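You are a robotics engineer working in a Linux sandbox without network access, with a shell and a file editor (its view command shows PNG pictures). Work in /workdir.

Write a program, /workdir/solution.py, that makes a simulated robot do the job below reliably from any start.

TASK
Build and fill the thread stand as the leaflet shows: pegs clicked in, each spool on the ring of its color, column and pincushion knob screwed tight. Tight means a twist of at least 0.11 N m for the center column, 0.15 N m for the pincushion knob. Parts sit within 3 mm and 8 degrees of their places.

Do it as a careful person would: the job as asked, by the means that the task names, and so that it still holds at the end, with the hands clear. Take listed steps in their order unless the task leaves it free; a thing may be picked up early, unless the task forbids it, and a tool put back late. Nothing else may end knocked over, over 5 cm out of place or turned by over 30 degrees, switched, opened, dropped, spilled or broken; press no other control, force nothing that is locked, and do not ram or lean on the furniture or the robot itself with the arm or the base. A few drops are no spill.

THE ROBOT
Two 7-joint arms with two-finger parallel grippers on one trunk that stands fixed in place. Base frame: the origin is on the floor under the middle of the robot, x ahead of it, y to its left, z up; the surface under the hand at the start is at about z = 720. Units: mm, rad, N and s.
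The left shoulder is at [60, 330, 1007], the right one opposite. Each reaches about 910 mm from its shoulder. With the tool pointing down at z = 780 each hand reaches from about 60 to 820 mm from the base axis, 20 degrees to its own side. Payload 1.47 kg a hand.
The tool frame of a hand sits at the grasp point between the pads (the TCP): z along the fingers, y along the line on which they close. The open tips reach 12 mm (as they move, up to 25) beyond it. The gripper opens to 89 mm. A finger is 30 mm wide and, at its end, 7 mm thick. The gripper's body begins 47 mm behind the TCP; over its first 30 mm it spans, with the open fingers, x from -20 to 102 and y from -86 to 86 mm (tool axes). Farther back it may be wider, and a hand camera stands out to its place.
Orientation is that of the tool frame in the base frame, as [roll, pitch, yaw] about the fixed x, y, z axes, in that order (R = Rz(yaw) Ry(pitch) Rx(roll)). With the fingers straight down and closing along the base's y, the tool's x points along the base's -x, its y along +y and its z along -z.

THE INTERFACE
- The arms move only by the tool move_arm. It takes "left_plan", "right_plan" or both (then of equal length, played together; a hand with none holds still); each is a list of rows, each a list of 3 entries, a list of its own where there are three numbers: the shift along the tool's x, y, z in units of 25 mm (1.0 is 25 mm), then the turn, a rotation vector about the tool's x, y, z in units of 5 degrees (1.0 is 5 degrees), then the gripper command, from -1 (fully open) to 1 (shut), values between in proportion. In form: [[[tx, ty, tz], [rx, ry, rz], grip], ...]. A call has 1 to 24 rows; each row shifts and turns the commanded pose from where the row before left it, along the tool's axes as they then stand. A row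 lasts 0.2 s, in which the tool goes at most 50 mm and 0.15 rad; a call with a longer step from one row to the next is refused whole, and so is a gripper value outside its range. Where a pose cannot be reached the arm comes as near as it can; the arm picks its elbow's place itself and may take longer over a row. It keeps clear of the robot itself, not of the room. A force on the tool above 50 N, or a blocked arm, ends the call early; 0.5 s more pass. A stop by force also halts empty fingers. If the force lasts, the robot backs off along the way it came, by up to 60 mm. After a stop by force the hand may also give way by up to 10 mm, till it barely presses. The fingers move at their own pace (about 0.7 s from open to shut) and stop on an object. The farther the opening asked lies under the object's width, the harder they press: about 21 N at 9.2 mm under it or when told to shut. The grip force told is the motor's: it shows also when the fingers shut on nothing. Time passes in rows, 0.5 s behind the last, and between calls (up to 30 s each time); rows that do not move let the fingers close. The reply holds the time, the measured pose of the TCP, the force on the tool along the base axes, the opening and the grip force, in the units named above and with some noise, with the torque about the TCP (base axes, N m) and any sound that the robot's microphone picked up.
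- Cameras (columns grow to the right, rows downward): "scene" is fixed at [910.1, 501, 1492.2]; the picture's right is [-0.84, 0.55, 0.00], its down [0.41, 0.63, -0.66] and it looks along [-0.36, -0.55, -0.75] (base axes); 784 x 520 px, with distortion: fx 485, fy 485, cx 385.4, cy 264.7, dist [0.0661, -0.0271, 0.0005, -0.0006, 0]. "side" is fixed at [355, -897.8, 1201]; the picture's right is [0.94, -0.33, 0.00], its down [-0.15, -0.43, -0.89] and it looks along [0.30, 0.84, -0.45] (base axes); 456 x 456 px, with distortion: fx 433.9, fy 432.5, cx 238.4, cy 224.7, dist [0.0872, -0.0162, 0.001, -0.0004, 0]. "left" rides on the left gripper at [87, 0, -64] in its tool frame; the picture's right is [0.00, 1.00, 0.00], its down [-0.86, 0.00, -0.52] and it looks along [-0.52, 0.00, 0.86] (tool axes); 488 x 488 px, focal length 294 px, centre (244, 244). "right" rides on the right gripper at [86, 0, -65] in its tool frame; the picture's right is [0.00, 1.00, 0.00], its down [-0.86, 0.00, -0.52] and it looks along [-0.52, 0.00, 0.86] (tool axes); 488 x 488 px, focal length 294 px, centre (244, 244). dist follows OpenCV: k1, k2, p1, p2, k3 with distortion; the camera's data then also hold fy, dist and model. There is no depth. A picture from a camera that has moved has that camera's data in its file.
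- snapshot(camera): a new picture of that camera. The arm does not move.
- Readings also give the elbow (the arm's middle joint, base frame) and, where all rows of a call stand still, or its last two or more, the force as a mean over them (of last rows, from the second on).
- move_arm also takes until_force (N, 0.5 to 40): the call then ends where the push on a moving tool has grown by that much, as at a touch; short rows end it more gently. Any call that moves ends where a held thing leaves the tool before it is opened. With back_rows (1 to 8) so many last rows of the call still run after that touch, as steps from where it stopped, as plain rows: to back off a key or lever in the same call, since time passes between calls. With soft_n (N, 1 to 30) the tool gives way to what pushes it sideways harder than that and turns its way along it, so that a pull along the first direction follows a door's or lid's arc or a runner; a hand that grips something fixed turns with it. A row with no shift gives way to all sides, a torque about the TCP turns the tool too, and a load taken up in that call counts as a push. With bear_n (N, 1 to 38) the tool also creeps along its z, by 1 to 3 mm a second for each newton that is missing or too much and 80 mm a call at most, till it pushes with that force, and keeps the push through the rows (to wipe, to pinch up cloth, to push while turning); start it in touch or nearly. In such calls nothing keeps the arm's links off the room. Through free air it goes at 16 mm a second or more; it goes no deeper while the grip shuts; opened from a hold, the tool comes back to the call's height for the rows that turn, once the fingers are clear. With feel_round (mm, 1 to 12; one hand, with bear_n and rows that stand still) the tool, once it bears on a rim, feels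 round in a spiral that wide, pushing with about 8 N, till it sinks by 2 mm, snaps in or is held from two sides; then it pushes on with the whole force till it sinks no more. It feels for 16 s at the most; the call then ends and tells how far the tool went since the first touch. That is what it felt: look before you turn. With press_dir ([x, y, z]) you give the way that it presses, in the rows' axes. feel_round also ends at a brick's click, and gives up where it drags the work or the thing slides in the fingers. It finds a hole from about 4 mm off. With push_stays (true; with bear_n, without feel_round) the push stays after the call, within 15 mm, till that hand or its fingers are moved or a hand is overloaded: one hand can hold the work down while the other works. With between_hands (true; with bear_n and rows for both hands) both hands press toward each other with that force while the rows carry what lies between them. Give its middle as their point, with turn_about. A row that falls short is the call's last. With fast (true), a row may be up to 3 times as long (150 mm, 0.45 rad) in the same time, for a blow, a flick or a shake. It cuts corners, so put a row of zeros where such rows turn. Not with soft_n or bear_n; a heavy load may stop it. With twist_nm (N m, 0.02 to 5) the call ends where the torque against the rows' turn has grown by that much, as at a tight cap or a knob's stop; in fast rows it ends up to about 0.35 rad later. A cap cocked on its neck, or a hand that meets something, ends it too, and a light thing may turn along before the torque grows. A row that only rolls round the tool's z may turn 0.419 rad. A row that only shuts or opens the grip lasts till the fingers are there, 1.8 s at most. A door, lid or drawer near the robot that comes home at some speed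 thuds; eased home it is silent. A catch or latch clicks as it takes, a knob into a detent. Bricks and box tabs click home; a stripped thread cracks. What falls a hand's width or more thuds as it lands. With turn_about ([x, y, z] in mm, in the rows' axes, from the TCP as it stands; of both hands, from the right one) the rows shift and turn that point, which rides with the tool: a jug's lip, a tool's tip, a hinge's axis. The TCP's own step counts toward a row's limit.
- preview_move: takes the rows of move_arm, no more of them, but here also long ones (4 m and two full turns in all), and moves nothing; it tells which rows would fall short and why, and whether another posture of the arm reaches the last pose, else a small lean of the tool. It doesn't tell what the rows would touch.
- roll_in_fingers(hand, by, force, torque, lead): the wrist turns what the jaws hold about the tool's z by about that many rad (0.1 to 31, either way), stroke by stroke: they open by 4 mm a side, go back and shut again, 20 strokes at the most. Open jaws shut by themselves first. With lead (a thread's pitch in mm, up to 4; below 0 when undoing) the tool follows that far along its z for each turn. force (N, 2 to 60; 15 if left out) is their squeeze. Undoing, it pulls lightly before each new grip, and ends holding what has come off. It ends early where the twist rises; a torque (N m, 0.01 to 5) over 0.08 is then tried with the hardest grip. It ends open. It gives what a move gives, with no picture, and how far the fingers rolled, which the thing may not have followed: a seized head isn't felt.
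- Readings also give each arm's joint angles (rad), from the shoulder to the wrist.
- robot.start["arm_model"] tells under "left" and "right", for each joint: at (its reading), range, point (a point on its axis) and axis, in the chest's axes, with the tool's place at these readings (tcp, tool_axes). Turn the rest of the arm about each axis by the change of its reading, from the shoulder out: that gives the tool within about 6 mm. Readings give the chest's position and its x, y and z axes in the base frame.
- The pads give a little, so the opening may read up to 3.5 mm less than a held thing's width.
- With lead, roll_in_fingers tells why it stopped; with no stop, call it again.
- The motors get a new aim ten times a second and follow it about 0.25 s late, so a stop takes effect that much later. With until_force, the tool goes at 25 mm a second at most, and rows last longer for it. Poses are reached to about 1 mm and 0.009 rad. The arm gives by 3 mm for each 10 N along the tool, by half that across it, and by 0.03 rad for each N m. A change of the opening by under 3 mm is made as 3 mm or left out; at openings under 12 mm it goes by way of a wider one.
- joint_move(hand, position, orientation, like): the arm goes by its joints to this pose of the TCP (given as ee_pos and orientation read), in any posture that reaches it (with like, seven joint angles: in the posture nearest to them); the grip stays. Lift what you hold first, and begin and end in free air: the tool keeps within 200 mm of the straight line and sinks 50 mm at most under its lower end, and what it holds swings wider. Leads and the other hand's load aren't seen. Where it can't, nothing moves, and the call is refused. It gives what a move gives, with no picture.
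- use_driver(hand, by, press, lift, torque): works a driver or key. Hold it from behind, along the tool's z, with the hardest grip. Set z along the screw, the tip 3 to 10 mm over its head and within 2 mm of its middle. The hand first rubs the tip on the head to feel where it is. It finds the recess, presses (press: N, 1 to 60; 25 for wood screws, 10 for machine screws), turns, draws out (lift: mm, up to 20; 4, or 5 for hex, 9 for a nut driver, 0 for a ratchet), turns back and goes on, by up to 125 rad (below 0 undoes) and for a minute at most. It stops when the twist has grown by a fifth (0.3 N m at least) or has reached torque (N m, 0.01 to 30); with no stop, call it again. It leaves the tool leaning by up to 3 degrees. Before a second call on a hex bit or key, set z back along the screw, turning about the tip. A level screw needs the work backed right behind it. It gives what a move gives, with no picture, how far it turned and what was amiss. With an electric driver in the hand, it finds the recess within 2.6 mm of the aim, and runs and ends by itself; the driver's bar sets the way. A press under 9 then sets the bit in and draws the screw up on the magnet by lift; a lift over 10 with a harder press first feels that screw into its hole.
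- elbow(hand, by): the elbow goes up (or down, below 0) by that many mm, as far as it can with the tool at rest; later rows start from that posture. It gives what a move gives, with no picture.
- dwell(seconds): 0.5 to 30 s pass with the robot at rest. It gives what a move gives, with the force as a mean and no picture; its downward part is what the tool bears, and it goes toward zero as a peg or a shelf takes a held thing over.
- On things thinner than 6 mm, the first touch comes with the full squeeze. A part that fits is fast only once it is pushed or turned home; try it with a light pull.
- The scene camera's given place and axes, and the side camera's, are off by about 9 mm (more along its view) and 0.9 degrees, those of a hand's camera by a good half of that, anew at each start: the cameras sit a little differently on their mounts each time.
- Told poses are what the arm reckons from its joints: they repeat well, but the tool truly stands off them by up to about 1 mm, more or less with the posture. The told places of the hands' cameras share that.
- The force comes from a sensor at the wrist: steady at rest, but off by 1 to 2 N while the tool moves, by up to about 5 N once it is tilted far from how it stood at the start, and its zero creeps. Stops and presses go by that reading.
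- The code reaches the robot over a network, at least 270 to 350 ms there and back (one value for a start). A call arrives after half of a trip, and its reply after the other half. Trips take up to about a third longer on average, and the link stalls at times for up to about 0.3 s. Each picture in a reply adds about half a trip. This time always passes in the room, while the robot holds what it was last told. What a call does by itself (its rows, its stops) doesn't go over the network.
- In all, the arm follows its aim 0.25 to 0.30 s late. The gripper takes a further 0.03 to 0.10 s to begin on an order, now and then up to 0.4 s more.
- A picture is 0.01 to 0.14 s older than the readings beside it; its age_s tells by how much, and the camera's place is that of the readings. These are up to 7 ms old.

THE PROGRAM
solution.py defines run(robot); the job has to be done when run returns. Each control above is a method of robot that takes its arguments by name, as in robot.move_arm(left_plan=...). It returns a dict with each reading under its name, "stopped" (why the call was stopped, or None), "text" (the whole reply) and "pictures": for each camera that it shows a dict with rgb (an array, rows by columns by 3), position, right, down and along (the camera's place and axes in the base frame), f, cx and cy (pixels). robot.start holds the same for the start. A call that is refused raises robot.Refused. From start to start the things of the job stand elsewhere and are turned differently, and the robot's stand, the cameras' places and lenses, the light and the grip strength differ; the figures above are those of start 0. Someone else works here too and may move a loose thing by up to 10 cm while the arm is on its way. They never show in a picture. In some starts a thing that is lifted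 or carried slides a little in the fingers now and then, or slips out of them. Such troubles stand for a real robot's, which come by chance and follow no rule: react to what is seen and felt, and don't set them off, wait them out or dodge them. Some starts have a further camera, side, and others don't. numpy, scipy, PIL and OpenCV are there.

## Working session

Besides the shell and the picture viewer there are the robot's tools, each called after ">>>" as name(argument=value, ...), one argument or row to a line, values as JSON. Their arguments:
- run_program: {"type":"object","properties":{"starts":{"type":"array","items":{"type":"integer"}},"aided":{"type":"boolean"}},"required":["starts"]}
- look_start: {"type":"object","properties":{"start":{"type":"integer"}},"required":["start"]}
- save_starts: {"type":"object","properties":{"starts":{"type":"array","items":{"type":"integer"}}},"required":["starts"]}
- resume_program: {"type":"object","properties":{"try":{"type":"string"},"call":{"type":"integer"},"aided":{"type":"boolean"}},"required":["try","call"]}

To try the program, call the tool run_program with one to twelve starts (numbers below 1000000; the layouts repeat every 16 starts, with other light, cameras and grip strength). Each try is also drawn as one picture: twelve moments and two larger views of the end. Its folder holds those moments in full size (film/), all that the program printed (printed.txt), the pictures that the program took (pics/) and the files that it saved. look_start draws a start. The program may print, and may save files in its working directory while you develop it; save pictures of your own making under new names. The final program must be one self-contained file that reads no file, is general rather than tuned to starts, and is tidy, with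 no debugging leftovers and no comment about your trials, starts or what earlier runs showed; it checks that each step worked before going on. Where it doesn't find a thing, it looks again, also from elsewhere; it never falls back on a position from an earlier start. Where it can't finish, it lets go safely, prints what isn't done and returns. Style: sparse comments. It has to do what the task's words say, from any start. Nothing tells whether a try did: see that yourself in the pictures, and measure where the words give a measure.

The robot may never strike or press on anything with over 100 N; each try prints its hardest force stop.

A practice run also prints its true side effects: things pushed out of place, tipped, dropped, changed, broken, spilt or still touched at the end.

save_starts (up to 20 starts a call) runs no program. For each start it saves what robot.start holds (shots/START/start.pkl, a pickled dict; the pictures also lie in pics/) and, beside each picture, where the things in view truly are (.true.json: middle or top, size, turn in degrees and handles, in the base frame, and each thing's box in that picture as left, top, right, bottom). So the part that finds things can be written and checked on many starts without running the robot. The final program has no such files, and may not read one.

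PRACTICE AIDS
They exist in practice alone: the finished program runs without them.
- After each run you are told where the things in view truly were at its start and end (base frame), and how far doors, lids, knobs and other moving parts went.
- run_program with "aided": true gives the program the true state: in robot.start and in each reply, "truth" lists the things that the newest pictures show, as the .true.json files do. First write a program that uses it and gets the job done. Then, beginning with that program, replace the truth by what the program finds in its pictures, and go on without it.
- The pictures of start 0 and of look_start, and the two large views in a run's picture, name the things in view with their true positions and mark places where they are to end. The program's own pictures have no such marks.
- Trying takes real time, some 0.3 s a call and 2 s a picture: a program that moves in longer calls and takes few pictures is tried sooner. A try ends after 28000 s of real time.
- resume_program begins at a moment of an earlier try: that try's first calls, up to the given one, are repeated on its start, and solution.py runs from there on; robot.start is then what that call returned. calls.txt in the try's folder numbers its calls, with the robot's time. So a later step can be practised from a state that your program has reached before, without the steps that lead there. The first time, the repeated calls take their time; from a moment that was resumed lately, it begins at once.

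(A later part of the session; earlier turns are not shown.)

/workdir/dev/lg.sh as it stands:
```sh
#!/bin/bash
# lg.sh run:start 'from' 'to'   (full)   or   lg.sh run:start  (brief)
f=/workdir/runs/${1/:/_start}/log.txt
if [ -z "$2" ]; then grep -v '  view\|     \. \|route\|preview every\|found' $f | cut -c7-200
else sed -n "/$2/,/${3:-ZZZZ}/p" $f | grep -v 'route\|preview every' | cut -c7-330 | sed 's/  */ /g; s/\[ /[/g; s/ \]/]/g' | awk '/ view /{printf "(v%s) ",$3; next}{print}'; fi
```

```bash
cd /workdir; cat src/a_head.py src/b_models.py src/d_world.py
```

```text
"""Builds and fills the thread stand with two arms, guided by the hand cameras and by touch."""
import copy
import itertools
import re
from contextlib import suppress
from dataclasses import dataclass

import cv2
import numpy as np
from scipy.optimize import least_squares
from scipy.spatial.transform import Rotation

UP = np.array([0.0, 0.0, 1.0])
DOWN = np.diag([-1.0, 1.0, -1.0])


def rot(vector):
    return cv2.Rodrigues(np.array(vector, float))[0]


def unit(v):
    return v / np.maximum(np.linalg.norm(v, axis=-1, keepdims=True), 1e-9)


def wrap(angle, period=2 * np.pi):
    return (angle + period / 2) % period - period / 2


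def heading(angle):
    return np.array([np.cos(angle), np.sin(angle), 0.0])


def swing(a, b):
    """Shortest rotation vector that takes the direction a to b."""
    normal = np.array([a[1] * b[2] - a[2] * b[1], a[2] * b[0] - a[0] * b[2], a[0] * b[1] - a[1] * b[0]])
    sine = np.sqrt(normal @ normal)
    return normal * np.arctan2(sine, a @ b) / max(sine, 1e-12)


def between(a, b):
    return np.arccos(min(max(a @ b, -1.0), 1.0))


@dataclass
class Pose:
    p: np.ndarray
    R: np.ndarray

    def __call__(self, points):
        return np.asarray(points, float) @ self.R.T + self.p

    def __matmul__(self, other):
        return Pose(self(other.p), self.R @ other.R)

    def inverse(self):
        return Pose(-self.p @ self.R, self.R.T)

    def local(self, points):
        return (points - self.p) @ self.R

    def shifted(self, by):
        return Pose(self.p + by, self.R)

    def turned(self, vector, about):
        Q = rot(vector)
        return Pose(about + Q @ (self.p - about), Q @ self.R)

    @property
    def axis(self):
        return self.R[:, 2]

    @property
    def tilt(self):
        return between(self.axis, UP)

    @property
    def yaw(self):
        x = rot(swing(self.axis, UP)) @ self.R[:, 0]
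        return np.arctan2(x[1], x[0])


def standing(p, yaw=0.0):
    return Pose(np.array(p, float), rot(UP * yaw))


# ---------------------------------------------------------------- the parts

COLORS = ["yellow", "orange", "red", "purple", "blue", "green"]


class Solid:
    """A turned shape. The profile runs (radius, height, material from there on) from its underside to its top."""

    def __init__(self, profile, at=(0.0, 0.0), smooth=()):
        self.r, self.h = np.array([node[:2] for node in profile], float).T
        self.materials = [node[2] for node in profile]
        self.at = np.array([*at, 0.0])
        self.smooth = smooth

    def radius(self, h):
        return np.interp(h, self.h + 1e-6 * np.arange(len(self.h)), self.r, left=-1, right=-1)

    def contains(self, points, margin):
        q = points - self.at
        rho, h = np.hypot(q[..., 0], q[..., 1]), q[..., 2]
        return rho < np.minimum(self.radius(h - margin), self.radius(h + margin)) - margin

    def stretches(self):
        for i in range(len(self.r) - 1):
            dr, dh = self.r[i + 1] - self.r[i], self.h[i + 1] - self.h[i]
            yield self.r[i], self.h[i], dr, dh, np.hypot(dr, dh), self.materials[i]

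    def ring(self, r, h, angles):
        return self.at + np.stack(np.broadcast_arrays(r * np.cos(angles), r * np.sin(angles), h), -1)

    def core(self):
        h = np.linspace(self.h[0], self.h[-1], 9)[1:-1, None]
        return self.ring(0.6 * self.radius(h), h, np.arange(6)).reshape(-1, 3)

    def outline(self, eye, step):
        """Points and tangents of the rims and silhouettes, as seen from the eye."""
        x, y, z = eye - self.at
        for i in np.flatnonzero(self.r):
            angles = np.linspace(0, 2 * np.pi, max(10, int(6.3 * self.r[i] / step)), endpoint=False)
            if i in self.smooth:
                out = x * np.cos(angles) + y * np.sin(angles) - self.r[i]
                facing = np.outer(np.diff(self.h)[i - 1:i + 1], out).T - np.diff(self.r)[i - 1:i + 1] * (z - self.h[i])
                angles = angles[facing.prod(1) < 0]
            yield self.ring(self.r[i], self.h[i], angles), self.ring(1, 0, angles + np.pi / 2) - self.at
        for r, h, dr, dh, length, _ in self.stretches():
            cosine = (r + dr * (z - h) / dh) / max(np.hypot(x, y), 1e-6) if dh else 2
            if abs(cosine) < 1 and length > 2:
                count = max(1, int(length / step))
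                t = (np.arange(count) + 0.5) / count
                for angle in np.arctan2(y, x) + np.array([-1, 1]) * np.arccos(cosine):
                    along = (dr * heading(angle) + dh * UP) / length
                    yield self.ring(r + t * dr, h + t * dh, angle), np.tile(along, (count, 1))

    def skin(self, step):
        """Points, normals and materials all over the surface."""
        for r, h, dr, dh, length, material in self.stretches():
            count = max(1, round(length / step))
            for t in (np.arange(count) + 0.5) / count:
                angles = np.linspace(0, 2 * np.pi, max(6, int(6.3 * (r + t * dr) / step)), endpoint=False)
                normals = (self.ring(dh, -dr, angles + t) - self.at) / length
                yield self.ring(r + t * dr, h + t * dh, angles + t), normals, [material] * len(angles)


class Model:
    def __init__(self, kind, *solids, color=None, step=3.0):
        self.kind, self.solids, self.color, self.step = kind, solids, color, step
        self.height = max(s.h.max() for s in solids)
        self.radius = solids[0].r.max()
        self.middle = UP * self.height / 2
        self.size = np.hypot(self.radius, self.height / 2)
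        points, normals, materials = zip(*(piece for s in solids for piece in s.skin(step)))
        self.points, self.normals = np.vstack(points), np.vstack(normals)
        self.materials = np.concatenate(materials)
        angles = np.linspace(0, 2 * np.pi, 24, endpoint=False)
        self.hull = np.vstack([s.ring(r, h, angles) for s in solids for r, h in zip(s.r, s.h)] + [self.points])
        self.cloud = self.hull[np.unique(np.round(self.hull / (1.4 * step)), axis=0, return_index=True)[1]]

    def hides(self, points, eye):
        """Whether the model stands between the eye and each point, all in its own frame."""
        rays = unit(eye - points)
        reach = np.linalg.norm(points - self.middle, axis=1).max() + self.size
        depths = np.r_[0.8, 1.6, np.arange(2.5, min(reach, 200), 2.5)]
        probes = points[:, None] + rays[:, None] * depths[:, None]
        return np.any([s.contains(probes, 0.15).any(1) for s in self.solids if s.h[-1] > s.h[0]], 0)

    def outline(self, eye, step):
        points, tangents = map(np.vstack, zip(*(piece for s in self.solids for piece in s.outline(eye, step))))
        seen = ~self.hides(points, eye)
        return points[seen], tangents[seen]


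BASE_HEIGHT, STUD_TOP, RING_PITCH, RING_RADIUS, PEG_DEPTH = 16.0, 28.0, 62.0, 19.3, 12.0
COLUMN_SHOULDER, DISC, HUB_TOP, PIN_TOP, PIN_PITCH = 66.0, 5.8, 18.0, 22.0, 34.0
RINGS = {color: RING_PITCH * heading(i * np.pi / 3) + BASE_HEIGHT * UP for i, color in enumerate(COLORS)}
PINS = [PIN_PITCH * heading(i * np.pi / 2) + DISC * UP for i in range(4)]

BASE = Model(
    "base",
    Solid([(0, 0, None), (85.7, 0, None), (85.9, 13, None), (83, BASE_HEIGHT, "wood"), (0, BASE_HEIGHT, None)]),
    *[Solid([(RING_RADIUS, BASE_HEIGHT, color), (3.6, BASE_HEIGHT, None)], at=at[:2]) for color, at in RINGS.items()],
    step=6.0)
COLUMN = Model("column", Solid(
    [(3, 0, "walnut"), (12.8, 0, "walnut"), (12.8, 14.3, "walnut"), (10.8, 19.8, "walnut"), (12, 25.5, "walnut"),
     (12, 65, "walnut"), (11, COLUMN_SHOULDER, "walnut"), (3, COLUMN_SHOULDER, "grey"), (3, 92.5, "grey"),
     (2, 94, None), (0, 94, None)], smooth=(2, 3, 4, 5, 8)))
PEG_TOP = [(3.5, 65.3, "wood"), (2.8, 66, "wood"), (0, 66, None)]
PEG = Model("peg", Solid([(0, 0, "wood"), (2.8, 0, "wood"), (3.5, 0.7, "wood"), *PEG_TOP]), step=2.5)
HOLDER = Model("holder", Solid([(0, 0, "mat"), (12, 0, "mat"), (12, 15, "mat"), (4, 15, None)]))
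RACKED_PEG = Model("peg", Solid([(0, 0, None), (12, 0, "mat"), (12, 15, "mat"), (3.5, 15, "wood"), *PEG_TOP]), step=2.5)
SPOOLS = {color: Model("spool", Solid(
    [(4.1, 0, "wood"), (15, 0, "wood"), (15, 2.8, "wood"), (13.9, 2.8, color), (13.9, 41.2, "wood"),
     (15, 41.2, "wood"), (15, 44, "wood"), (4.1, 44, None)]), color=color) for color in COLORS}
TIER = Model(
    "tier",
    Solid([(3.5, 0, "wood"), (45.8, 0, "wood"), (45.8, DISC, "wood"), (11.9, DISC, "wood"), (11.9, HUB_TOP, "wood"),
           (3.5, HUB_TOP, None)]),
    *[Solid([(2.5, DISC, None), (2.5, PIN_TOP, "grey"), (0, PIN_TOP, None)], at=at[:2]) for at in PINS],
    step=4.0)
BOBBIN = Model("bobbin", Solid([(3, 0, "grey"), (10.3, 0, "grey"), (10.3, 11.5, "grey"), (3, 11.5, None)]), step=2.0)
KNOB = Model("knob", Solid(
    [(3, 0, "walnut"), (11, 0, "walnut"), (16, 11.5, "pink"), (20.5, 17, "pink"), (21.3, 23, "pink"),
     (19.3, 31.5, "pink"), (10.3, 38.3, "pink"), (0, 40, None)], smooth=(3, 4, 5, 6)))


# ---------------------------------------------------------------- the work place

TABLE_GUESS, MAT_THICKNESS = 720.0, 6.0
LEAFLET_SLOPE, LEAFLET_HEIGHT = np.radians(60), 260.0
AREA = np.array([[380.0, -660.0], [960.0, 660.0]])


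def convincing(model, pose, score):
    """A spool or a lying peg needs a good match, as a ring or a rim on wood looks somewhat like one."""
    return score > (0.5 if model is PEG and pose.tilt > 0.5 else 0.45 if model.kind == "spool" else 0.3)


def on_plane(view, pixel, z):
    ray = view.camera.R @ np.r_[(np.asarray(pixel) - view.centre) / view.f, 1]
    return view.camera.p + ray * (z - view.camera.p[2]) / min(ray[2], -0.05)


def spot_rings(view, z):
    """The base's rough pose in one view, and the pixels of the rings that agree with it."""
    blobs = []
    for color in COLORS:
        mask = cv2.morphologyEx(np.uint8(view.labels == LABEL[color]), cv2.MORPH_OPEN, np.ones((3, 3)))
        _, _, stats, centres = cv2.connectedComponentsWithStats(mask)
        blobs += [(color, c, on_plane(view, c, z)) for c, s in zip(centres[1:], stats[1:]) if s[4] > 150]
    best = None, {}
    for (first, _, a), (second, _, b) in itertools.combinations(blobs, 2):
        seen, known = b - a, RINGS[second] - RINGS[first]
        if first == second or abs(np.linalg.norm(seen) / np.linalg.norm(known) - 1) > 0.1:
            continue
        pose = standing([0, 0, 0], np.arctan2(seen[1], seen[0]) - np.arctan2(known[1], known[0]))
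        pose = pose.shifted((a + b) / 2 - pose((RINGS[first] + RINGS[second]) / 2))
        agree = {color: pixel for color, pixel, at in blobs if np.linalg.norm(pose(RINGS[color]) - at) < 7}
        around = view.label(pose([108 * heading(angle) for angle in range(19)]))
        if len(agree) > max(3, len(best[1])) and (around == LABEL["mat"]).sum() > 0.4 * (around != UNSEEN).sum():
            best = pose, agree
    return best


def calibrate(views, z, felt):
    """The camera's error on its mount and the base's pose, from views of the rings. None if they don't agree."""
    sights = [(view, *spot_rings(view, z + BASE_HEIGHT)) for view in views]
    sights = [sight for sight in sights if sight[2]]
    if len(sights) < 4:
        return None
    start = np.r_[np.zeros(6), sights[0][1].p, sights[0][1].yaw]
    slack = np.r_[[10] * 3, [0.02] * 3, 100, 100, 10, 1]

    def base_at(x):
        return standing([*x[6:8], z if felt else x[8]], x[9])

    def solve(guess, marks, scale):
        def errors(x):
            parts = [(x - start) / slack]
            for view, points, pixels, normals in marks:
                view.correct(x[:6])
                error = view.project(base_at(x)(points)) - pixels
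                parts.append(error.ravel() if normals is None else (error * normals).sum(1))
            return np.concatenate(parts)
        return least_squares(errors, guess, loss="cauchy", f_scale=scale, x_scale=slack).x

    x = solve(start, [(view, [RINGS[c] for c in rings], np.array(list(rings.values())), None)
                      for view, _, rings in sights], 3.0)
    spokes = np.array([heading(angle) for angle in np.linspace(0, 2 * np.pi, 40, endpoint=False)] * 6)
    points = np.repeat(list(RINGS.values()), 40, 0) + RING_RADIUS * spokes
    inner = np.hypot(*points[:, :2].T) < 76
    points, tangents = points[inner], np.cross(UP, spokes[inner])
    for reach in (6, 4, 3, 2):
        base, marks, misfits = base_at(x), [], []
        for view, _, _ in sights:
            view.correct(x[:6])
            normals = view.normals(base(points), tangents @ base.R.T)
            offsets, weights = view.edges(base(points), normals, reach)
            pixels = view.project(base(points)) + offsets[:, None] * normals
            marks.append((view, points, pixels, normals * weights[:, None]))
            misfits.append(np.median(np.abs(offsets) + 2 * (weights < 0.3)))
        x = solve(x, marks, 0.4)
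    log("misfits", np.round(misfits, 2))  # dbg
    return (x[:6], base_at(x)) if max(misfits[-4:]) < 2 else None


def floor_map(views, material, z, step):
    """Cells on a level, and the share of the views that show the material at each."""
    xs, ys = (np.arange(lo, hi, step) for lo, hi in AREA.T)
    cells = np.stack(np.broadcast_arrays(xs[:, None], ys, z), -1)
    labels = np.array([view.label(cells) for view in views])
    return cells, (labels == LABEL[material]).sum(0) / np.maximum((labels != UNSEEN).sum(0), 1)


def largest_patch(mask):
    count, patches, stats, _ = cv2.connectedComponentsWithStats(
        cv2.morphologyEx(np.uint8(mask), cv2.MORPH_OPEN, np.ones((3, 3))))
    return patches == (1 + stats[1:, 4].argmax() if count > 1 else -1)


@dataclass(eq=False)
class Part:
    model: Model
    pose: Pose = None
    seat: object = None
    inspected: bool = False
    misses: tuple = ()
    views: tuple = ()

    @property
    def name(self):
        return f"{self.model.color} spool" if self.model.color else self.model.kind

    @property
    def centre(self):
        return self.pose(self.model.middle)


class World:
    """What stands where."""

    def __init__(self, base, views):
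        self.base = base
        self.mat_z = base.p[2]
        self.table_z = self.mat_z - MAT_THICKNESS
        cells, share = floor_map(views, "mat", self.mat_z, 2.0)
        centre, size, angle = cv2.minAreaRect(np.float32(cells[largest_patch(share > 0.5)][:, :2]))
        self.mat, self.mat_size = standing([*centre, self.mat_z], np.radians(angle)), np.array(size) + 2
        self.leaflet, self.leaflet_width = self.find_leaflet(views)
        self.leaflet_points = self.cover_leaflet()
        self.holders = []
        self.parts = []

    def find_leaflet(self, views):
        cells, share = floor_map(views, "grey", self.table_z, 2.0)
        patch = largest_patch((share > 0.5) & (cells[..., 0] > self.base.p[0] + BASE.radius))
        columns = np.flatnonzero(patch.any(0))
        if len(columns) < 50:
            return None, 0
        x, y = cells[patch.argmax(0)[columns], columns, :2].T
        front = x < np.median(x) + 15
        for tolerance in (6, 4, 3, 3):
            line = np.polyfit(y[front], x[front], 1)
            front = np.abs(np.polyval(line, y) - x) < tolerance
        front = np.abs(np.polyval(line, y) - x) < 14
        middle = (y[front].min() + y[front].max()) / 2
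        return standing([np.polyval(line, middle) - 1, middle, self.table_z], -np.arctan(line[0])), np.ptp(y[front])

    def cover_leaflet(self):
        if self.leaflet is None:
            return np.zeros((0, 3))
        half, points = self.leaflet_width / 2, []
        for z in np.arange(0, LEAFLET_HEIGHT, 6.0):
            x = z / np.tan(LEAFLET_SLOPE)
            points += [(x, y, z) for y in np.linspace(-half, half, 60)]
            points += [(back, y, z) for back in np.arange(x, 200, 12) for y in (-half, half)]
        return self.leaflet(points)

    def on_leaflet(self, points):
        if self.leaflet is None:
            return np.zeros(points.shape[:-1], bool)
        q = self.leaflet.local(points)
        return (q[..., 0] > 0) & (np.abs(q[..., 1]) < self.leaflet_width / 2)

    def inside_mat(self, points):
        return (self.mat_size / 2 - np.abs(self.mat.local(points)[..., :2])).min(-1)

    def ground(self, points, margin=0.0):
        """The height of whatever lies under the points: table, mat or base."""
        on_base = np.linalg.norm((points - self.base.p)[..., :2], axis=-1) < BASE.radius + margin
        return self.table_z + MAT_THICKNESS * (self.inside_mat(points) > -margin) + BASE_HEIGHT * on_base

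    def things(self, *left_out):
        return ([(BASE, self.base)] + [(HOLDER, pose) for pose in self.holders]
                + [(part.model, part.pose) for part in self.parts if part.pose and part not in left_out])

    def holder_of(self, pose):
        return next((holder for holder in self.holders if np.linalg.norm(holder.p - pose.p) < 6), None)

    def empty_holders(self):
        taken = [self.holder_of(part.pose) for part in self.parts if part.pose]
        return [holder for holder in self.holders if not any(holder is other for other in taken)]

    def move_base(self, pose):
        for part in self.parts:
            if part.seat:
                part.pose = pose @ self.base.inverse() @ part.pose
        self.base = pose

    def level_under(self, model, pose):
        """The height of the ground that bears the part, or None where it may tip over an edge."""
        level = self.ground(pose(model.hull), 2).max()
        return level if self.ground(pose(model.points.mean(0)), -3) > level - 1 else None

    def settle(self, model, pose, views, others=(), radius=5.0):
        """Measures a loose part. A lying column is tried both ways round, as its rod is hard to make out."""
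        fits = [self.fit_at_rest(model, pose, views, others, radius)]
        if model is COLUMN and pose.tilt > 1:
            fits.append(self.fit_at_rest(model, fits[0][0] @ Pose(UP * COLUMN_SHOULDER, DOWN), views, others, 5))
            fits = [(pose, score * np.clip(rod_contrast(pose, views) / 2, 0.3, 1)) for pose, score in fits]
        return max(fits, key=lambda hit: hit[1])

    def fit_at_rest(self, model, guess, views, others, radius):
        """On even ground a part stands or lies level, unless it clearly leans on something."""
        pose, score = track(model, guess, views, [8, 8, 4, 0.2, 0.2, 0.3], others, grid(radius))
        fits = []
        for near in (pose, guess.shifted(pose(model.middle) - guess(model.middle)))[:1 + (model is KNOB)]:
            rest = min(rest_tilts(model), key=lambda tilt: abs(tilt - near.tilt))
            flat = near.turned(unit(np.cross(UP, near.axis)) * (rest - near.tilt), near(model.middle))
            level = self.level_under(model, flat)
            if level is not None:
                flat = flat.shifted(UP * (level - flat(model.hull)[:, 2].min()))
                fits.append(track(model, flat, views, [8, 8, 0.3, 0.003, 0.003, 0.3], others, grid(3)))
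        return max(fits + [(pose, score * (0.8 if fits else 1))], key=lambda hit: hit[1])

    def search(self, model, views, others, count=1, near=None, radius=130):
        """Up to count places where the views show such a part, best first."""
        plain = Model("tier", model.solids[0], step=model.step) if model is TIER else model
        spacing = 48 if model is TIER else 24
        hints = []
        for spot in self.likely_spots(model, views, spacing):
            if near is not None and np.linalg.norm((spot - near)[:2]) > radius + spacing:
                continue
            shifts = grid(0.72 * spacing, 2.4)
            shifts[:, 2] = self.ground(spot + shifts)
            shifts = shifts[~self.on_leaflet(spot + shifts)]
            close = closest_views(views, spot + UP * self.mat_z)
            for pose in rest_poses(model) if len(shifts) else ():
                pose = pose.shifted(spot + UP * shifts[0, 2])
                scores = match(plain, pose, close, shifts - UP * shifts[0, 2])
                hints.append((scores.max(), pose.shifted(shifts[scores.argmax()] - UP * shifts[0, 2])))
        found, tried, others = [], [], list(others)
        for score, pose in sorted(hints, key=lambda hint: -hint[0]):
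            centre = pose(model.middle)
            alike = [between(pose.axis, old.axis) for old in tried if np.linalg.norm(old(model.middle) - centre) < 14]
            if len(tried) > 4 + 4 * count or score < 0.1:
                break
            if len(alike) > 2 or min(alike, default=1) < 0.4 or any(overlap(model, pose, *other) for other in others):
                continue
            tried.append(pose)
            close = closest_views(views, centre)
            if model is TIER:
                pose, _ = self.settle(plain, pose, close, others)
                pose = max((pose @ standing([0, 0, 0], yaw) for yaw in np.radians(np.arange(0, 90, 3))),
                           key=lambda turned: match(model, turned, close)[0])
            found.append(self.settle(model, pose, close, others, 3.0))
        chosen = []
        for pose, score in sorted(found, key=lambda hit: -hit[1]):
            free = not any(overlap(model, pose, *other) for other in others)
            if convincing(model, pose, score) and free and len(chosen) < count:
                chosen.append((pose, score))
                others.append((model, pose))
        return chosen

    def likely_spots(self, model, views, spacing):
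        material = model.color or {"column": "walnut", "knob": "pink", "bobbin": "grey"}.get(model.kind, "wood")
        height = 45 if model is RACKED_PEG else {"knob": 22, "spool": 15}.get(model.kind, 4)
        cells, share = floor_map(views, material, self.mat_z + height, 3.0)
        if model.kind == "peg":
            share = share * (self.inside_mat(cells) > 0)
        share = cv2.blur(share * ~self.on_leaflet(cells), (2, 2) if model.kind == "peg" else (3, 3))
        size = spacing // 3
        best = cv2.dilate(share, np.ones((size, size)), anchor=(size // 2, size // 2))[::size, ::size]
        spots = cells[::size, ::size] * [1, 1, 0]
        if model in (RACKED_PEG, TIER):
            best[np.linalg.norm((spots - self.base.p)[..., :2], axis=-1) < BASE.radius - 20] = 0
        return spots[best > 0.4]


def closest_views(views, point, count=4):
    showing = [view for view in views if (view.label(point + grid(10, 10)) != UNSEEN).any()]
    return sorted(showing, key=lambda view: np.linalg.norm(view.camera.p - point))[:count]


def rod_contrast(column, views):
    """How much the place of the column's rod differs in colour from both of its sides."""
    axis, contrasts = column(np.arange(COLUMN_SHOULDER + 5, COLUMN.height - 2)[:, None] * UP), []
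    for view in views:
        points = axis + np.array([-6, -1.5, 0, 1.5, 6])[:, None, None] * unit(np.cross(column.axis, view.camera.p - axis))
        shade = view.smooth[view.index(points)]
        difference = np.linalg.norm(shade[1:-1] - shade[[0, -1], None], axis=-1).mean(1).min(0)
        contrasts += list(difference[(view.label(points) != UNSEEN).all(0)])
    return np.median(contrasts) if len(contrasts) > 5 else 1.6


def rest_tilts(model):
    return {RACKED_PEG: [0], TIER: [0], KNOB: [0, 1.12], COLUMN: [0, 1.585]}.get(model, [0, np.pi / 2, np.pi])


def rest_poses(model):
    """The ways in which a part can stand or lie, with its middle over the origin."""
    turns = {COLUMN: range(0, 360, 12), KNOB: range(0, 360, 30), PEG: range(0, 180, 6)}.get(model, range(0, 180, 15))
    poses = []
    for tilt in rest_tilts(model)[:2]:
        for turn in np.radians(turns) if tilt else [0]:
            pose = Pose(np.zeros(3), rot(heading(turn) * tilt))
            poses.append(pose.shifted(-pose(model.middle) * [1, 1, 0] - UP * pose(model.hull)[:, 2].min()))
    return poses


def overlap(model, pose, other, other_pose):
    distance = np.linalg.norm(pose(model.middle) - other_pose(other.middle))
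    if other is HOLDER or distance > model.size + other.size:
        return False
    if model is other and distance < 1.5 * min(model.radius, model.height / 2):
        return True
    return any(b.solids[0].contains(q.local(p(a.solids[0].core())), 0).mean() > 0.2
               for a, p, b, q in ((model, pose, other, other_pose), (other, other_pose, model, pose)))
```

```bash
cd /workdir; cat src/c_view.py; dev/lg.sh 011:34 '===== pincushion' 'come off' | cut -c1-220 | tail -130
```

```text
# ---------------------------------------------------------------- the gripper's shape

LENS = np.array([86.3, 0.0, -64.6])
CAMERA = Pose(LENS, rot([0, -0.5432, 0]) @ rot(UP * np.pi / 2))


def tip_reach(width):
    return np.sqrt(55 ** 2 - (width / 2 - 8.8) ** 2) - 29.6


def finger_boxes(width):
    """Low and high corners, in the tool frame, of boxes that enclose the fingers and their links."""
    inner, tip = width / 2, tip_reach(width)
    one = [([-15, inner, tip - 18], [15, inner + 7.5, tip]),
           ([-15, inner, tip - 40], [15, inner + 13, tip - 18]),
           ([-16, inner, tip - 52], [16, inner + 27, tip - 40]),
           ([-20, inner, -95], [20, inner + 42, tip - 52])]
    mirrored = [([lo[0], -hi[1], lo[2]], [hi[0], -lo[1], hi[2]]) for lo, hi in one]
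    return np.array(one + mirrored, float)


BODY_BOXES = np.array([([-20, -45, -77], [20, 45, -47]),
                       ([20, -46, -110], [103, 46, -47]),
                       ([-45, -62, -290], [50, 62, -77])], float)


def corners(boxes):
    return boxes[:, list(itertools.product((0, 1), repeat=3)), [0, 1, 2]]


# ---------------------------------------------------------------- pictures

# Each material is a line of (red/green, blue/green, brightness), as logarithms and relative to the mat.
MATERIALS = {
    "mat": [(0, 0, 0.5), (0.06, 0.02, -1.0)],
    "wood": [(0.59, 0.01, 0.9), (0.72, -0.27, -0.2)],
    "walnut": [(0.76, 0, 0.2), (0.9, -0.18, -0.6)],
    "grey": [(0.52, 0.15, 1.2), (0.49, 0.18, -0.4)],
    "black": [(0.5, 0.18, -0.9), (0.5, 0.18, -2.6)],
    "pink": [(0.76, 0.3, 0.9), (1.02, 0.3, 0)],
    "yellow": [(0.58, -0.44, 0.8), (0.68, -1.14, -0.3)],
    "orange": [(0.88, -0.32, 0.6), (1.22, -0.86, -0.4)],
    "red": [(1.2, 0.15, 0.4), (1.75, 0.08, -0.9)],
    "purple": [(0.7, 0.6, 0.5), (0.92, 0.87, -0.8)],
    "blue": [(0.22, 0.5, 0.5), (-0.1, 0.76, -0.7)],
    "green": [(0.14, -0.11, 0.5), (-0.25, -0.44, -0.6)],
}
LABEL = {name: i for i, name in enumerate(MATERIALS)}
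UNSEEN = len(LABEL)
EDGE_BINS = 8


def shades(rgb):
    logs = np.log(cv2.GaussianBlur(rgb.astype(np.float32), (0, 0), 0.7) + 6)
    return np.dstack([logs[..., 0] - logs[..., 1], logs[..., 2] - logs[..., 1], logs.mean(-1)])


def mat_shade(images):
    shade = np.vstack([shades(rgb)[::4, ::4].reshape(-1, 3) for rgb in images])
    greenish = (shade[:, 0] < -0.25) & (shade[:, 1] < 0.05) & (shade[:, 1] > shade[:, 0])
    return np.median(shade[greenish], 0) if greenish.sum() > 200 else None


def classify(rgb, white):
    weights = np.float32([1, 1, 0.22])
    shade = (shades(rgb) - np.float32(white)) * weights
    distances = []
    for start, end in np.float32(list(MATERIALS.values())) * weights:
        offset, line = shade - start, end - start
        along = np.clip(offset @ line / (line @ line), 0, 1)
        distances.append(((offset - along[..., None] * line) ** 2).sum(-1))
    return np.argmin(distances, 0).astype(np.uint8)


class View:
    """One picture of a hand camera, with its materials and edges."""

    def __init__(self, picture, width, mount, white):
        self.rgb, self.width = picture["rgb"], width
        self.f, self.centre = picture["f"], np.array([picture["cx"], picture["cy"]])
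        self.limit = np.array(self.rgb.shape[1::-1]) - 1
        u, _, vt = np.linalg.svd(np.array([picture["right"], picture["down"], picture["along"]], float).T)
        self.told = Pose(np.array(picture["position"], float), u @ vt)
        self.correct(mount)
        self.smooth = cv2.GaussianBlur(np.sqrt(self.rgb.astype(np.float32) + 8), (0, 0), 0.7)
        self.labels = classify(self.rgb, white)
        self.labels[[0, -1]] = self.labels[:, [0, -1]] = UNSEEN
        for box in corners(finger_boxes(width)):
            box[:, 2] = np.maximum(box[:, 2], -50)
            outline = cv2.convexHull(self.project(self.tool(box)).round().astype(np.int32))
            cv2.fillConvexPoly(self.labels, outline, UNSEEN)
            cv2.polylines(self.labels, [outline], True, UNSEEN, 7)
        gx, gy = (cv2.Sobel(self.smooth, cv2.CV_32F, *order) / 8 for order in ((1, 0), (0, 1)))
        straight, diagonal = (gx * gx - gy * gy).sum(-1), 2 * (gx * gy).sum(-1)
        self.ridges = np.empty((EDGE_BINS, *straight.shape), np.uint8)
        for i, angle in enumerate(np.arange(EDGE_BINS) * 2 * np.pi / EDGE_BINS):
            power = np.maximum(np.cos(angle) * straight + np.sin(angle) * diagonal, 0)
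            self.ridges[i] = 255 * cv2.GaussianBlur(power / (power + 0.04), (0, 0), 0.8)

    def correct(self, mount):
        self.tool, self.camera = self.told @ CAMERA.inverse(), self.told @ Pose(mount[:3], rot(mount[3:]))

    def from_tool(self):
        """The same view with the tool's frame in place of the base frame."""
        view = copy.copy(self)
        view.camera = self.tool.inverse() @ self.camera
        return view

    def project(self, points):
        q = self.camera.local(points)
        return q[..., :2] / np.maximum(q[..., 2:], 1) * self.f + self.centre

    def index(self, points):
        pixels = np.clip(self.project(points) + 0.5, 0, self.limit).astype(int)
        return pixels[..., 1], pixels[..., 0]

    def label(self, points):
        return self.labels[self.index(points)]

    def shows(self, model, pose):
        """The share of the model that lies in the picture and not behind the fingers."""
        return (self.label(pose(model.points)) != UNSEEN).mean()

    def normals(self, points, tangents):
        return unit((np.cross(points - self.camera.p, tangents) @ self.camera.R)[:, :2])

    def uncovered(self, points, others):
        seen = np.ones(len(points), bool)
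        middle = points.mean(0) if len(points) else self.camera.p
        sight, spread = unit(self.camera.p - middle), np.linalg.norm(points - middle, axis=1).max(initial=0)
        for model, pose in others:
            offset = pose(model.middle) - middle
            if np.linalg.norm(offset - max(offset @ sight, 0) * sight) < model.size + spread:
                seen &= ~model.hides(pose.local(points), pose.local(self.camera.p))
        return seen

    def outline(self, model, pose, others=()):
        points, tangents = model.outline(pose.local(self.camera.p), 0.75 * model.step)
        points, tangents = pose(points), tangents @ pose.R.T
        seen = self.uncovered(points, others)
        return points[seen], self.normals(points[seen], tangents[seen])

    def surface(self, model, pose, others=()):
        eye = pose.local(self.camera.p)
        seen = ((unit(eye - model.points) * model.normals).sum(1) > 0.3) & (model.materials != None)  # noqa: E711
        seen[seen] = ~model.hides(model.points[seen], eye) if seen.any() else []
        seen[seen] = self.uncovered(pose(model.points[seen]), others)
        return pose(model.points[seen]), model.materials[seen]

    def edges(self, points, normals, reach):
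        """For each point, the offset in pixels to the best edge along its normal, and that edge's weight."""
        t = np.arange(-reach - 1.5, reach + 1.6, 0.5)
        at = (self.project(points)[:, None] + t[:, None] * normals[:, None]).astype(np.float32)
        profile = cv2.remap(self.smooth, at[..., 0], at[..., 1], cv2.INTER_LINEAR, borderMode=cv2.BORDER_REPLICATE)
        slope = np.linalg.norm(profile[:, 4:] - profile[:, :-4], axis=-1)
        before, here, after = slope[:, :-2], slope[:, 1:-1], slope[:, 2:]
        merit = np.sqrt(here) * ((here >= before) & (here > after)) / (1 + (t[3:-3] / reach) ** 2)
        best = (np.arange(len(points)), merit.argmax(1))
        nudge = 0.25 * (before - after)[best] / np.minimum((before - 2 * here + after)[best], -1e-6)
        weight = here[best] / (here[best] + 0.5) * (merit[best] > 0) * (self.label(points) != UNSEEN)
        return t[3:-3][best[1]] + np.clip(nudge, -0.3, 0.3), weight


# ---------------------------------------------------------------- finding and measuring parts

def match(model, pose, views, shifts=np.zeros((1, 3)), others=()):
    """How well the views bear out the model at each shift of the pose, from 0 to 1."""
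    hits, counts = {}, {}

    def tally(key, values, seen):
        hits[key] = hits.get(key, 0) + (values * seen).sum(1)
        counts[key] = counts.get(key, 0) + seen.sum(1)

    for view in views:
        points, materials = view.surface(model, pose, others)
        for material in set(materials):
            chosen = points[materials == material]
            thinning = 1 + len(chosen) // 60
            labels = view.label(chosen[::thinning] + shifts[:, None])
            tally(material, labels == LABEL[material], (labels != UNSEEN) * thinning)
        points, normals = view.outline(model, pose, others)
        bins = np.round(np.arctan2(normals[:, 1], normals[:, 0]) * EDGE_BINS / np.pi).astype(int) % EDGE_BINS
        index = view.index(points + shifts[:, None])
        tally("edge", view.ridges[(bins, *index)] / 255, view.labels[index] != UNSEEN)
    if len(hits) < 2:
        return np.zeros(len(shifts))
    edge = hits.pop("edge") / (counts.pop("edge") + 8)
    weights = np.sqrt(list(counts.values())) + 1e-6
    shares = [(hits[key] + 0.1) / (counts[key] + 1) for key in counts]
    return edge * np.exp((weights * np.log(shares)).sum(0) / weights.sum(0))


def refine(model, pose, views, slack, others=()):
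    """Fits the outline to the edges in the views. Slack: the expected error of the pose along and about the axes."""
    prior, moved = np.diag(1 / np.square(slack)), np.zeros(6)
    for reach in (5, 4, 3, 2, 2):
        centre, rows = pose(model.middle), []
        for view in views:
            points, normals = view.outline(model, pose, others)
            if len(points):
                offsets, weights = view.edges(points, normals, reach)
                q = view.camera.local(points)
                slopes = np.c_[normals, -(normals * q[:, :2]).sum(1) / q[:, 2]] * view.f / q[:, 2:] @ view.camera.R.T
                rows.append(np.c_[slopes, np.cross(points - centre, slopes), offsets, weights * 150 / (len(points) + 30)])
        if not rows:
            break
        rows = np.vstack(rows)
        slopes, offsets, step = rows[:, :6], rows[:, 6], np.zeros(6)
        for scale in np.array([1, 0.7, 0.5, 0.35, 0.25]) * reach:
            weighted = slopes.T * rows[:, 7] / (1 + ((slopes @ step - offsets) / scale) ** 2)
            step = np.linalg.solve(weighted @ slopes + prior, weighted @ offsets - prior @ moved)
        moved += step
        pose = pose.turned(step[3:], centre).shifted(step[:3])
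    return pose


def grid(radius, step=1.0):
    line = np.arange(-round(radius / step), round(radius / step) + 1) * step
    return np.array([(x, y, 0.0) for x in line for y in line if np.hypot(x, y) <= radius + 1e-6])


def track(model, pose, views, slack, others, shifts, turns=(0,)):
    """The model's pose among the shifts and turns of a guess, and its match."""
    poses = [pose.turned(UP * turn, pose.p) for turn in turns]
    scores = np.array([match(model, turned, views, shifts, others) for turned in poses])
    turn, shift = np.unravel_index(scores.argmax(), scores.shape)
    pose = refine(model, poses[turn].shifted(shifts[shift]), views, slack, others)
    return pose, match(model, pose, views, others=others)[0]
 537] ===== pincushion knob
 542] . l [502.6 560.9 921.2] [1.98 0. 0.] F [-0.6 0.1 -0.6] T 0.0 w 27.3 0.1 q [-0.4 -1.7]
 542] plan knob right final pitch 0 w 42.6 depth 10.0 open 56.6 [699.1 -243.6 761.4 -1.9 -0. -0.] [646.2 -67. 861.6 -2.2 0. -0.]
 545] . r [672.4 -312.6 807.2] [-1.92 0. 0.] F [-0.2 0.1 -0.4] T 0.0 w 60.0 0.0 q [-0.3 -1.3]
(v63)  545] measure knob [698.9 -244.6 745.7] moved [-0.2 -1. 0.3] tilt 0.0 0.84 0.84
 547] . r [698.6 -244.8 801.5] [-1.92 -0. 0.] F [-0.1 0.1 0.1] T 0.0 w 60.0 0.1 q [-0.3 -1.2]
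(v64)  547] measure knob [698.9 -244.5 745.3] moved [-0. 0.1 -0.4] tilt 0.0 0.86 0.78
 550] . r [698.6 -245. 795.3] [-1.92 0. 0.] F [0.1 -0.1 0.] T 0.0 w 56.7 0.1 q [-0.3 -1.2]
 552] . r [699.2 -245.6 761.2] [-1.92 0. 0.] F [0.2 0.2 0.1] T 0.0 w 56.7 0.0 q [-0.2 -1.2]
 554] . r [698.8 -245.2 760.9] [-1.92 -0. -0.] F [0.2 0. 0.1] T 0.0 w 41.7 27.4 q [-0.2 -1.2]
 554] gripped 41.7 [0.7 -0.2 13.6]
 555] . r [699.1 -245.2 785.6] [-1.92 -0. -0.] F [0.3 -0.2 -0.7] T 0.0 w 41.7 27.4 q [-0.2 -1.2]
 555] FAULT slide 3
 557] . r [600.6 -126.8 895.8] [-2.23 -0. 0.] F [0.4 0.3 -0.4] T 0.0 w 41.7 28.0 q [-0.3 -0.7]
(v65)  557] carrier tier [645.9 -66.6 807.6] 42.8 0.73
 557] in hand [1.3 0.1 1.3] [0.002 0. -0.] [0.72] slid [0.3 0.8 2.1] [0.02 -0. 0.] 0.73
 560] . r [644.2 -68.3 880.9] [-2.22 0. -0.] F [0.6 -0.5 -0.4] T 0.0 w 41.7 28.2 q [-0.3 -0.6]
(v66)  560] carrier tier [646. -66.7 807.6] 42.8 0.67
 561] . r [648.9 -72.1 877.] [-2.23 0. -0.] F [0.3 0.1 0.] T 0.0 w 41.7 27.3 q [-0.3 -0.6]
 563] . r [650.1 -71.7 871.] [-2.23 0. -0.] F [0.4 0.1 0.] T 0.0 w 41.7 28.1 q [-0.3 -0.6] | stopped in row 5 (right hand): TOUCH
 564] . r [649.5 -71.9 870.8] [-2.23 0. -0.] F [0.7 0.1 3.5] T 0.0 w 41.7 28.0 q [-0.3 -0.6]
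 566] . r [649.4 -71.9 870.9] [-2.23 0. -0.] F [0.4 -0.2 0.4] T 0.0 w 41.7 27.7 q [-0.3 -0.6]
 566] tip 1.3
 567] . r [649.2 -71.8 875.8] [-2.23 0. -0.] F [0.2 -0.1 -0.7] T -0.01 w 41.7 27.8 q [-0.3 -0.6]
 568] . r [645.1 -68.3 875.6] [-2.22 0. -0.] F [0.1 0. -0.1] T 0.0 w 41.7 27.6 q [-0.3 -0.6]
 570] . r [643.9 -67.8 871.1] [-2.23 -0.01 0.] F [-0.1 0. 0.1] T 0.0 w 41.7 28.3 q [-0.3 -0.6] | stopped in row 4 (right hand): TOUCH
 571] . r [644. -67.9 871.] [-2.23 -0. 0.] F [-0.8 0.1 5.1] T 0.0 w 41.7 28.2 q [-0.3 -0.6]
 571] probe [-0.6 0.3] 0.2 5.2
 572] . r [645.1 -68.7 871.5] [-2.23 -0.01 0.] F [0.5 0. -0.3] T -0.01 w 41.7 28.4 q [-0.3 -0.6]
 574] . r [646.5 -68.8 875.2] [-2.22 0. -0.] F [0.4 -0.1 -0.2] T 0.0 w 41.7 27.7 q [-0.3 -0.6]
 575] . r [644.7 -68.1 868.5] [-2.22 -0. 0.] F [-0.2 0.2 -3.3] T 0.02 w 41.7 27.6 q [-0.3 -0.6] | stopped in row 4 (right hand): TOUCH
 576] . r [645.3 -67.9 870.1] [-2.22 0. -0.] F [-1.4 -0.2 3.7] T 0.0 w 41.7 28.3 q [-0.3 -0.6]
 576] probe [0.7 0.3] -0.9 3.8
 578] . r [645.8 -68. 869.4] [-2.23 -0. 0.] F [-2.3 0.1 -0.6] T 0.01 w 41.7 27.9 q [-0.3 -0.6]
 579] . r [645.8 -67. 873.3] [-2.22 0. -0.] F [0.3 0. -0.6] T 0.0 w 41.7 28.2 q [-0.3 -0.6]
 581] . r [644.6 -67.7 867.9] [-2.23 0. 0.01] F [0.3 -0.2 -3.7] T -0.01 w 41.7 27.9 q [-0.3 -0.6] | stopped in row 4 (right hand): TOUCH
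 582] . r [644.4 -67.1 867.7] [-2.23 0.01 0.] F [-0.8 -0.7 2.9] T 0.01 w 41.7 27.0 q [-0.3 -0.6]
 583] . r [644.5 -67.1 867.7] [-2.22 0.01 0.] F [-1.7 -1.1 4.9] T 0.0 w 41.7 28.1 q [-0.3 -0.6]
 583] probe [-0.1 1.1] -2.9 5.0
 585] . r [644.9 -67.1 867.8] [-2.22 0. 0.01] F [-2.3 -1.3 0.] T 0.01 w 41.7 27.9 q [-0.3 -0.6]
 585] at [0.3 1.1 8.3] 0.1
 586] . r [644.7 -67.3 867.7] [-2.22 0.01 0.] F [-2. -1.1 2.9] T 0.02 w 41.7 27.2 q [-0.3 -0.6]
 587] . r [644.8 -67.3 867.7] [-2.22 0.01 0.] F [-3.2 -1.7 5.8] T 0.01 w 41.7 28.3 q [-0.3 -0.6]
 592] . r [647.2 -65.4 867.3] [-5.17 -0.01 -0.01] F [-2.1 -2.3 4.8] T 0.01 w 41.7 27.6 q [-0.8 2.1]
 593] . r [647.8 -64.7 867.4] [-5.17 -0.01 -0.] F [-1.3 -2. 0.2] T -0.02 w 41.7 27.6 q [-0.8 2.2]
 595] . r [648.5 -63. 868.5] [-5.17 -0.01 -0.01] F [0.2 0.2 -0.1] T 0.01 w 49.5 0.1 q [-0.8 2.2]
 598] . r [647.9 -61.9 868.8] [-0.66 -0.01 -0.01] F [-0.2 0.5 0.3] T 0.0 w 49.5 0.1 q [0. -2.]
 599] . r [645.8 -67.5 861.1] [-0.66 -0. 0.] F [0.3 0. -0.2] T 0.0 w 49.5 0.1 q [0. -2.]
 599] peek
(v67)  599] carrier base [647. -65.4 725.6] 31.5 0.59
 599] carrier tier [647.8 -65.8 807.6] 45.8 0.58
 601] . r [646.3 -66.7 861.9] [-0.66 0. -0.] F [1.8 2.2 0.7] T 0.01 w 41.1 28.2 q [0. -2.]
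 602] . r [646.4 -66.7 861.7] [-0.66 -0. -0.] F [2.3 2.5 4.6] T -0.01 w 41.1 28.0 q [0. -2.]
 609] . r [646.6 -68. 860.3] [-4.02 0. -0.] F [1.7 0.2 3.2] T 0.03 w 41.1 27.7 q [-0.6 1.1]
 611] . r [646.7 -68.1 860.1] [-5.01 -0. -0.] F [1.6 0.4 3.4] T 0.02 w 41.1 28.1 q [-0.8 2.]
 613] . r [645.2 -67.3 860.9] [-5.01 0. 0.] F [0.3 0. -1.4] T 0.0 w 41.1 27.7 q [-0.7 2.]
 615] . r [645.8 -67.4 861.1] [-5.01 0. 0.] F [-0.1 -0.1 -0.1] T -0.01 w 49.5 0.0 q [-0.7 2.]
 618] . r [646.4 -67.7 861.5] [-0.66 -0. -0.] F [0.3 0. -0.1] T -0.01 w 49.5 0.2 q [0. -2.1]
 620] . r [645.1 -67. 861.3] [-0.67 -0. 0.] F [0. 0.1 -0.2] T -0.01 w 49.5 0.1 q [0. -2.]
 620] peek
(v68)  620] carrier base [644.3 -66.7 725.6] 30.0 0.64
 620] carrier tier [644.8 -67.2 807.6] 44.4 0.57
 622] . r [645. -67.4 861.3] [-0.67 -0. 0.] F [-2. -1.4 0.5] T 0.0 w 41.1 27.1 q [0. -2.]
 624] . r [644.9 -67.5 861.2] [-0.67 0. -0.] F [-2.8 -1.4 3.7] T -0.01 w 41.1 28.2 q [0. -2.]
 633] . r [645.1 -64.2 860.6] [-4.03 0. -0.] F [-1.6 0.3 3.8] T 0.03 w 41.1 27.8 q [-0.6 1.1]
 635] . r [645.7 -64. 860.4] [-5.01 0. -0.] F [-0.1 1.5 3.2] T 0.03 w 41.1 27.3 q [-0.7 2.]
 636] . r [645.5 -64.3 860.4] [-5.01 0. -0.] F [-0.7 2.2 0.1] T 0.02 w 41.1 27.5 q [-0.7 2.]
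 637] . r [646.8 -66.3 860.3] [-5.01 0. -0.] F [0.2 0. -0.4] T 0.0 w 49.5 0.1 q [-0.7 2.]
 641] . r [646.9 -66.1 861.3] [-0.66 0. 0.] F [0.2 0. 0.] T 0.0 w 49.5 0.1 q [0. -2.1]
 642] . r [645.1 -66.7 861.4] [-0.67 -0. -0.] F [0.2 -0.2 0.] T -0.01 w 49.5 0.0 q [0. -2.]
 642] peek
(v69)  642] carrier base [645.3 -64.6 725.6] 28.4 0.59
 642] carrier tier [646. -65.1 807.6] 42.7 0.59
 644] . r [645.4 -66. 861.6] [-0.66 -0. -0.] F [2.6 2.1 1.1] T 0.01 w 41.7 28.3 q [0. -2.]
 645] . r [645.8 -65.6 861.2] [-0.66 -0. -0.] F [2. 2. 4.8] T -0.01 w 41.7 27.3 q [0. -2.]
 653] . r [645.9 -64.9 860.6] [-4.02 0.01 -0.] F [0.4 3.8 3.] T 0.01 w 41.7 28.2 q [-0.6 1.1]
 656] . r [647.5 -69.2 860.5] [-5.01 0.01 -0.01] F [3.8 -0.4 1.6] T 0.03 w 41.7 28.0 q [-0.8 2.]
 658] . r [647.7 -69.3 860.3] [-5.01 0.01 -0.01] F [0.5 -0.2 -0.3] T 0.0 w 49.5 0.0 q [-0.8 2.]
 661] . r [645.3 -68.7 858.2] [-0.68 0. -0.] F [0.4 -0.5 -0.2] T -0.01 w 49.5 0.0 q [0. -2.]
 662] . r [645.6 -66.3 860.9] [-0.68 0.01 -0.] F [0.2 -0.2 0.1] T -0.01 w 49.5 0.0 q [0. -2.]
 662] peek
(v70)  662] wider 6 0.42 0.59
 662] carrier base [647.7 -69.7 725.6] 23.7 0.59
 662] carrier tier [648.3 -70.3 807.6] 38.1 0.59
 665] . r [645.5 -67. 861.2] [-0.68 -0. 0.] F [-1.8 -2. 0.7] T -0.03 w 41.1 27.4 q [0. -2.]
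 667] . r [645.3 -67.3 860.9] [-0.68 0. -0.] F [-3.8 -3.1 4.4] T -0.02 w 41.1 27.9 q [0. -2.]
 676] . r [645.9 -68.5 860.3] [-3.86 -0.01 0.] F [0.3 -1.3 0.3] T 0.0 w 40.8 26.3 q [-0.5 0.9] | stopped in row 24 (right hand): the torque grew by the amount asked; the commanded pose is now the measured one
 677] . r [646.6 -67.4 860.2] [-3.86 -0.01 0.] F [0.3 -0.2 -0.1] T -0.01 w 49.2 0.1 q [-0.5 0.9]
 680] . r [646.1 -67.1 860.4] [-0.58 -0.01 0.] F [0.2 -0.2 0.2] T 0.0 w 49.2 0.1 q [0.1 -2.1]
 681] . r [645.7 -67.5 861.1] [-0.59 -0. -0.] F [0.2 0. -0.2] T -0.01 w 49.2 0.1 q [0.1 -2.1]
 681] peek
(v71)  681] wider 6 0.23 0.61
 681] carrier base [643. -65.3 725.6] 21.1 0.61
 681] wider 6 0.22 0.55
 681] carrier tier [643.6 -65.8 807.6] 35.1 0.55
 685] . r [645.6 -67.9 861.1] [-0.59 0. -0.] F [-0.1 -0.5 0.] T -0.01 w 41.1 27.6 q [0.1 -2.1]
 686] . r [645.6 -67.8 861.1] [-0.59 0. -0.] F [-1.3 -2. 5.1] T 0.0 w 41.1 28.2 q [0.1 -2.1]
 688] . r [645.3 -68.4 861.4] [-0.79 0. -0.] F [-1.9 -2.3 5.1] T 0.04 w 41.1 27.7 q [0. -1.9]
 689] . r [645. -68.7 861.4] [-0.99 -0. 0.] F [-5.6 -3.5 6.4] T 0.04 w 41.1 27.5 q [-0. -1.7]
 691] . r [644.7 -68.6 861.4] [-1.19 -0. 0.] F [-5.9 -3.3 6.5] T 0.04 w 41.1 27.7 q [-0. -1.6]
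 692] . r [644.1 -68.5 861.3] [-1.38 -0. 0.] F [-5.9 -3.3 6.8] T 0.02 w 41.1 27.6 q [-0.1 -1.4]
 694] . r [643.8 -66.7 861.6] [-1.58 0. 0.01] F [-6.5 -1.3 7.] T 0.02 w 41.1 27.8 q [-0.1 -1.2]
 695] . r [643.3 -66.1 861.4] [-1.78 0. 0.] F [-7.8 -1.5 7.4] T 0.04 w 41.1 28.0 q [-0.1 -1.]
 696] . r [643.5 -63.7 861.4] [-1.98 0.01 -0.] F [-4.9 2.6 5.7] T 0.04 w 41.1 28.1 q [-0.2 -0.8]
 696] twist 0.05 5.9
 702] . r [653.1 -67.5 868.5] [-5.06 0. -0.01] F [3.8 7.7 10.7] T 0.0 w 41.1 28.1 q [-0.7 2.]
 703] . r [653.2 -71. 869.8] [-5.06 -0. -0.] F [1.8 3.2 1.6] T 0.01 w 41.1 28.1 q [-0.7 2.1]
 705] . r [653.1 -71. 870.] [-5.06 -0.01 -0.] F [0.3 -0.1 -0.1] T 0.0 w 49.5 0.0 q [-0.7 2.1]
 708] . r [653.2 -75.2 867.1] [-0.66 -0.02 0.] F [1.8 -0.9 -0.7] T 0.05 w 49.5 0.1 q [0.1 -2.]
 709] . r [647.1 -66.9 864.7] [-0.66 0.01 0.] F [4. -1.9 2.3] T 0.11 w 49.5 0.1 q [0.1 -2.]
 709] peek
(v72)  709] wider 6 0.02 0.02
 709] wider 6 0.02 0.02
 709] carrier base [642.5 -68.9 725.6] 31.9 0.02
 709] wider 6 0.06 0.08
 709] wider 6 0.08 0.08
 709] carrier tier [644.8 -60.9 807.6] 21.8 0.08
 714] . r [644.8 -66. 861.9] [-0.67 0.01 0.] F [0.6 0. 0.1] T -0.01 w 0.0 22.7 q [0.1 -2.]
 714] SETBACK the pincushion knob has come off
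```

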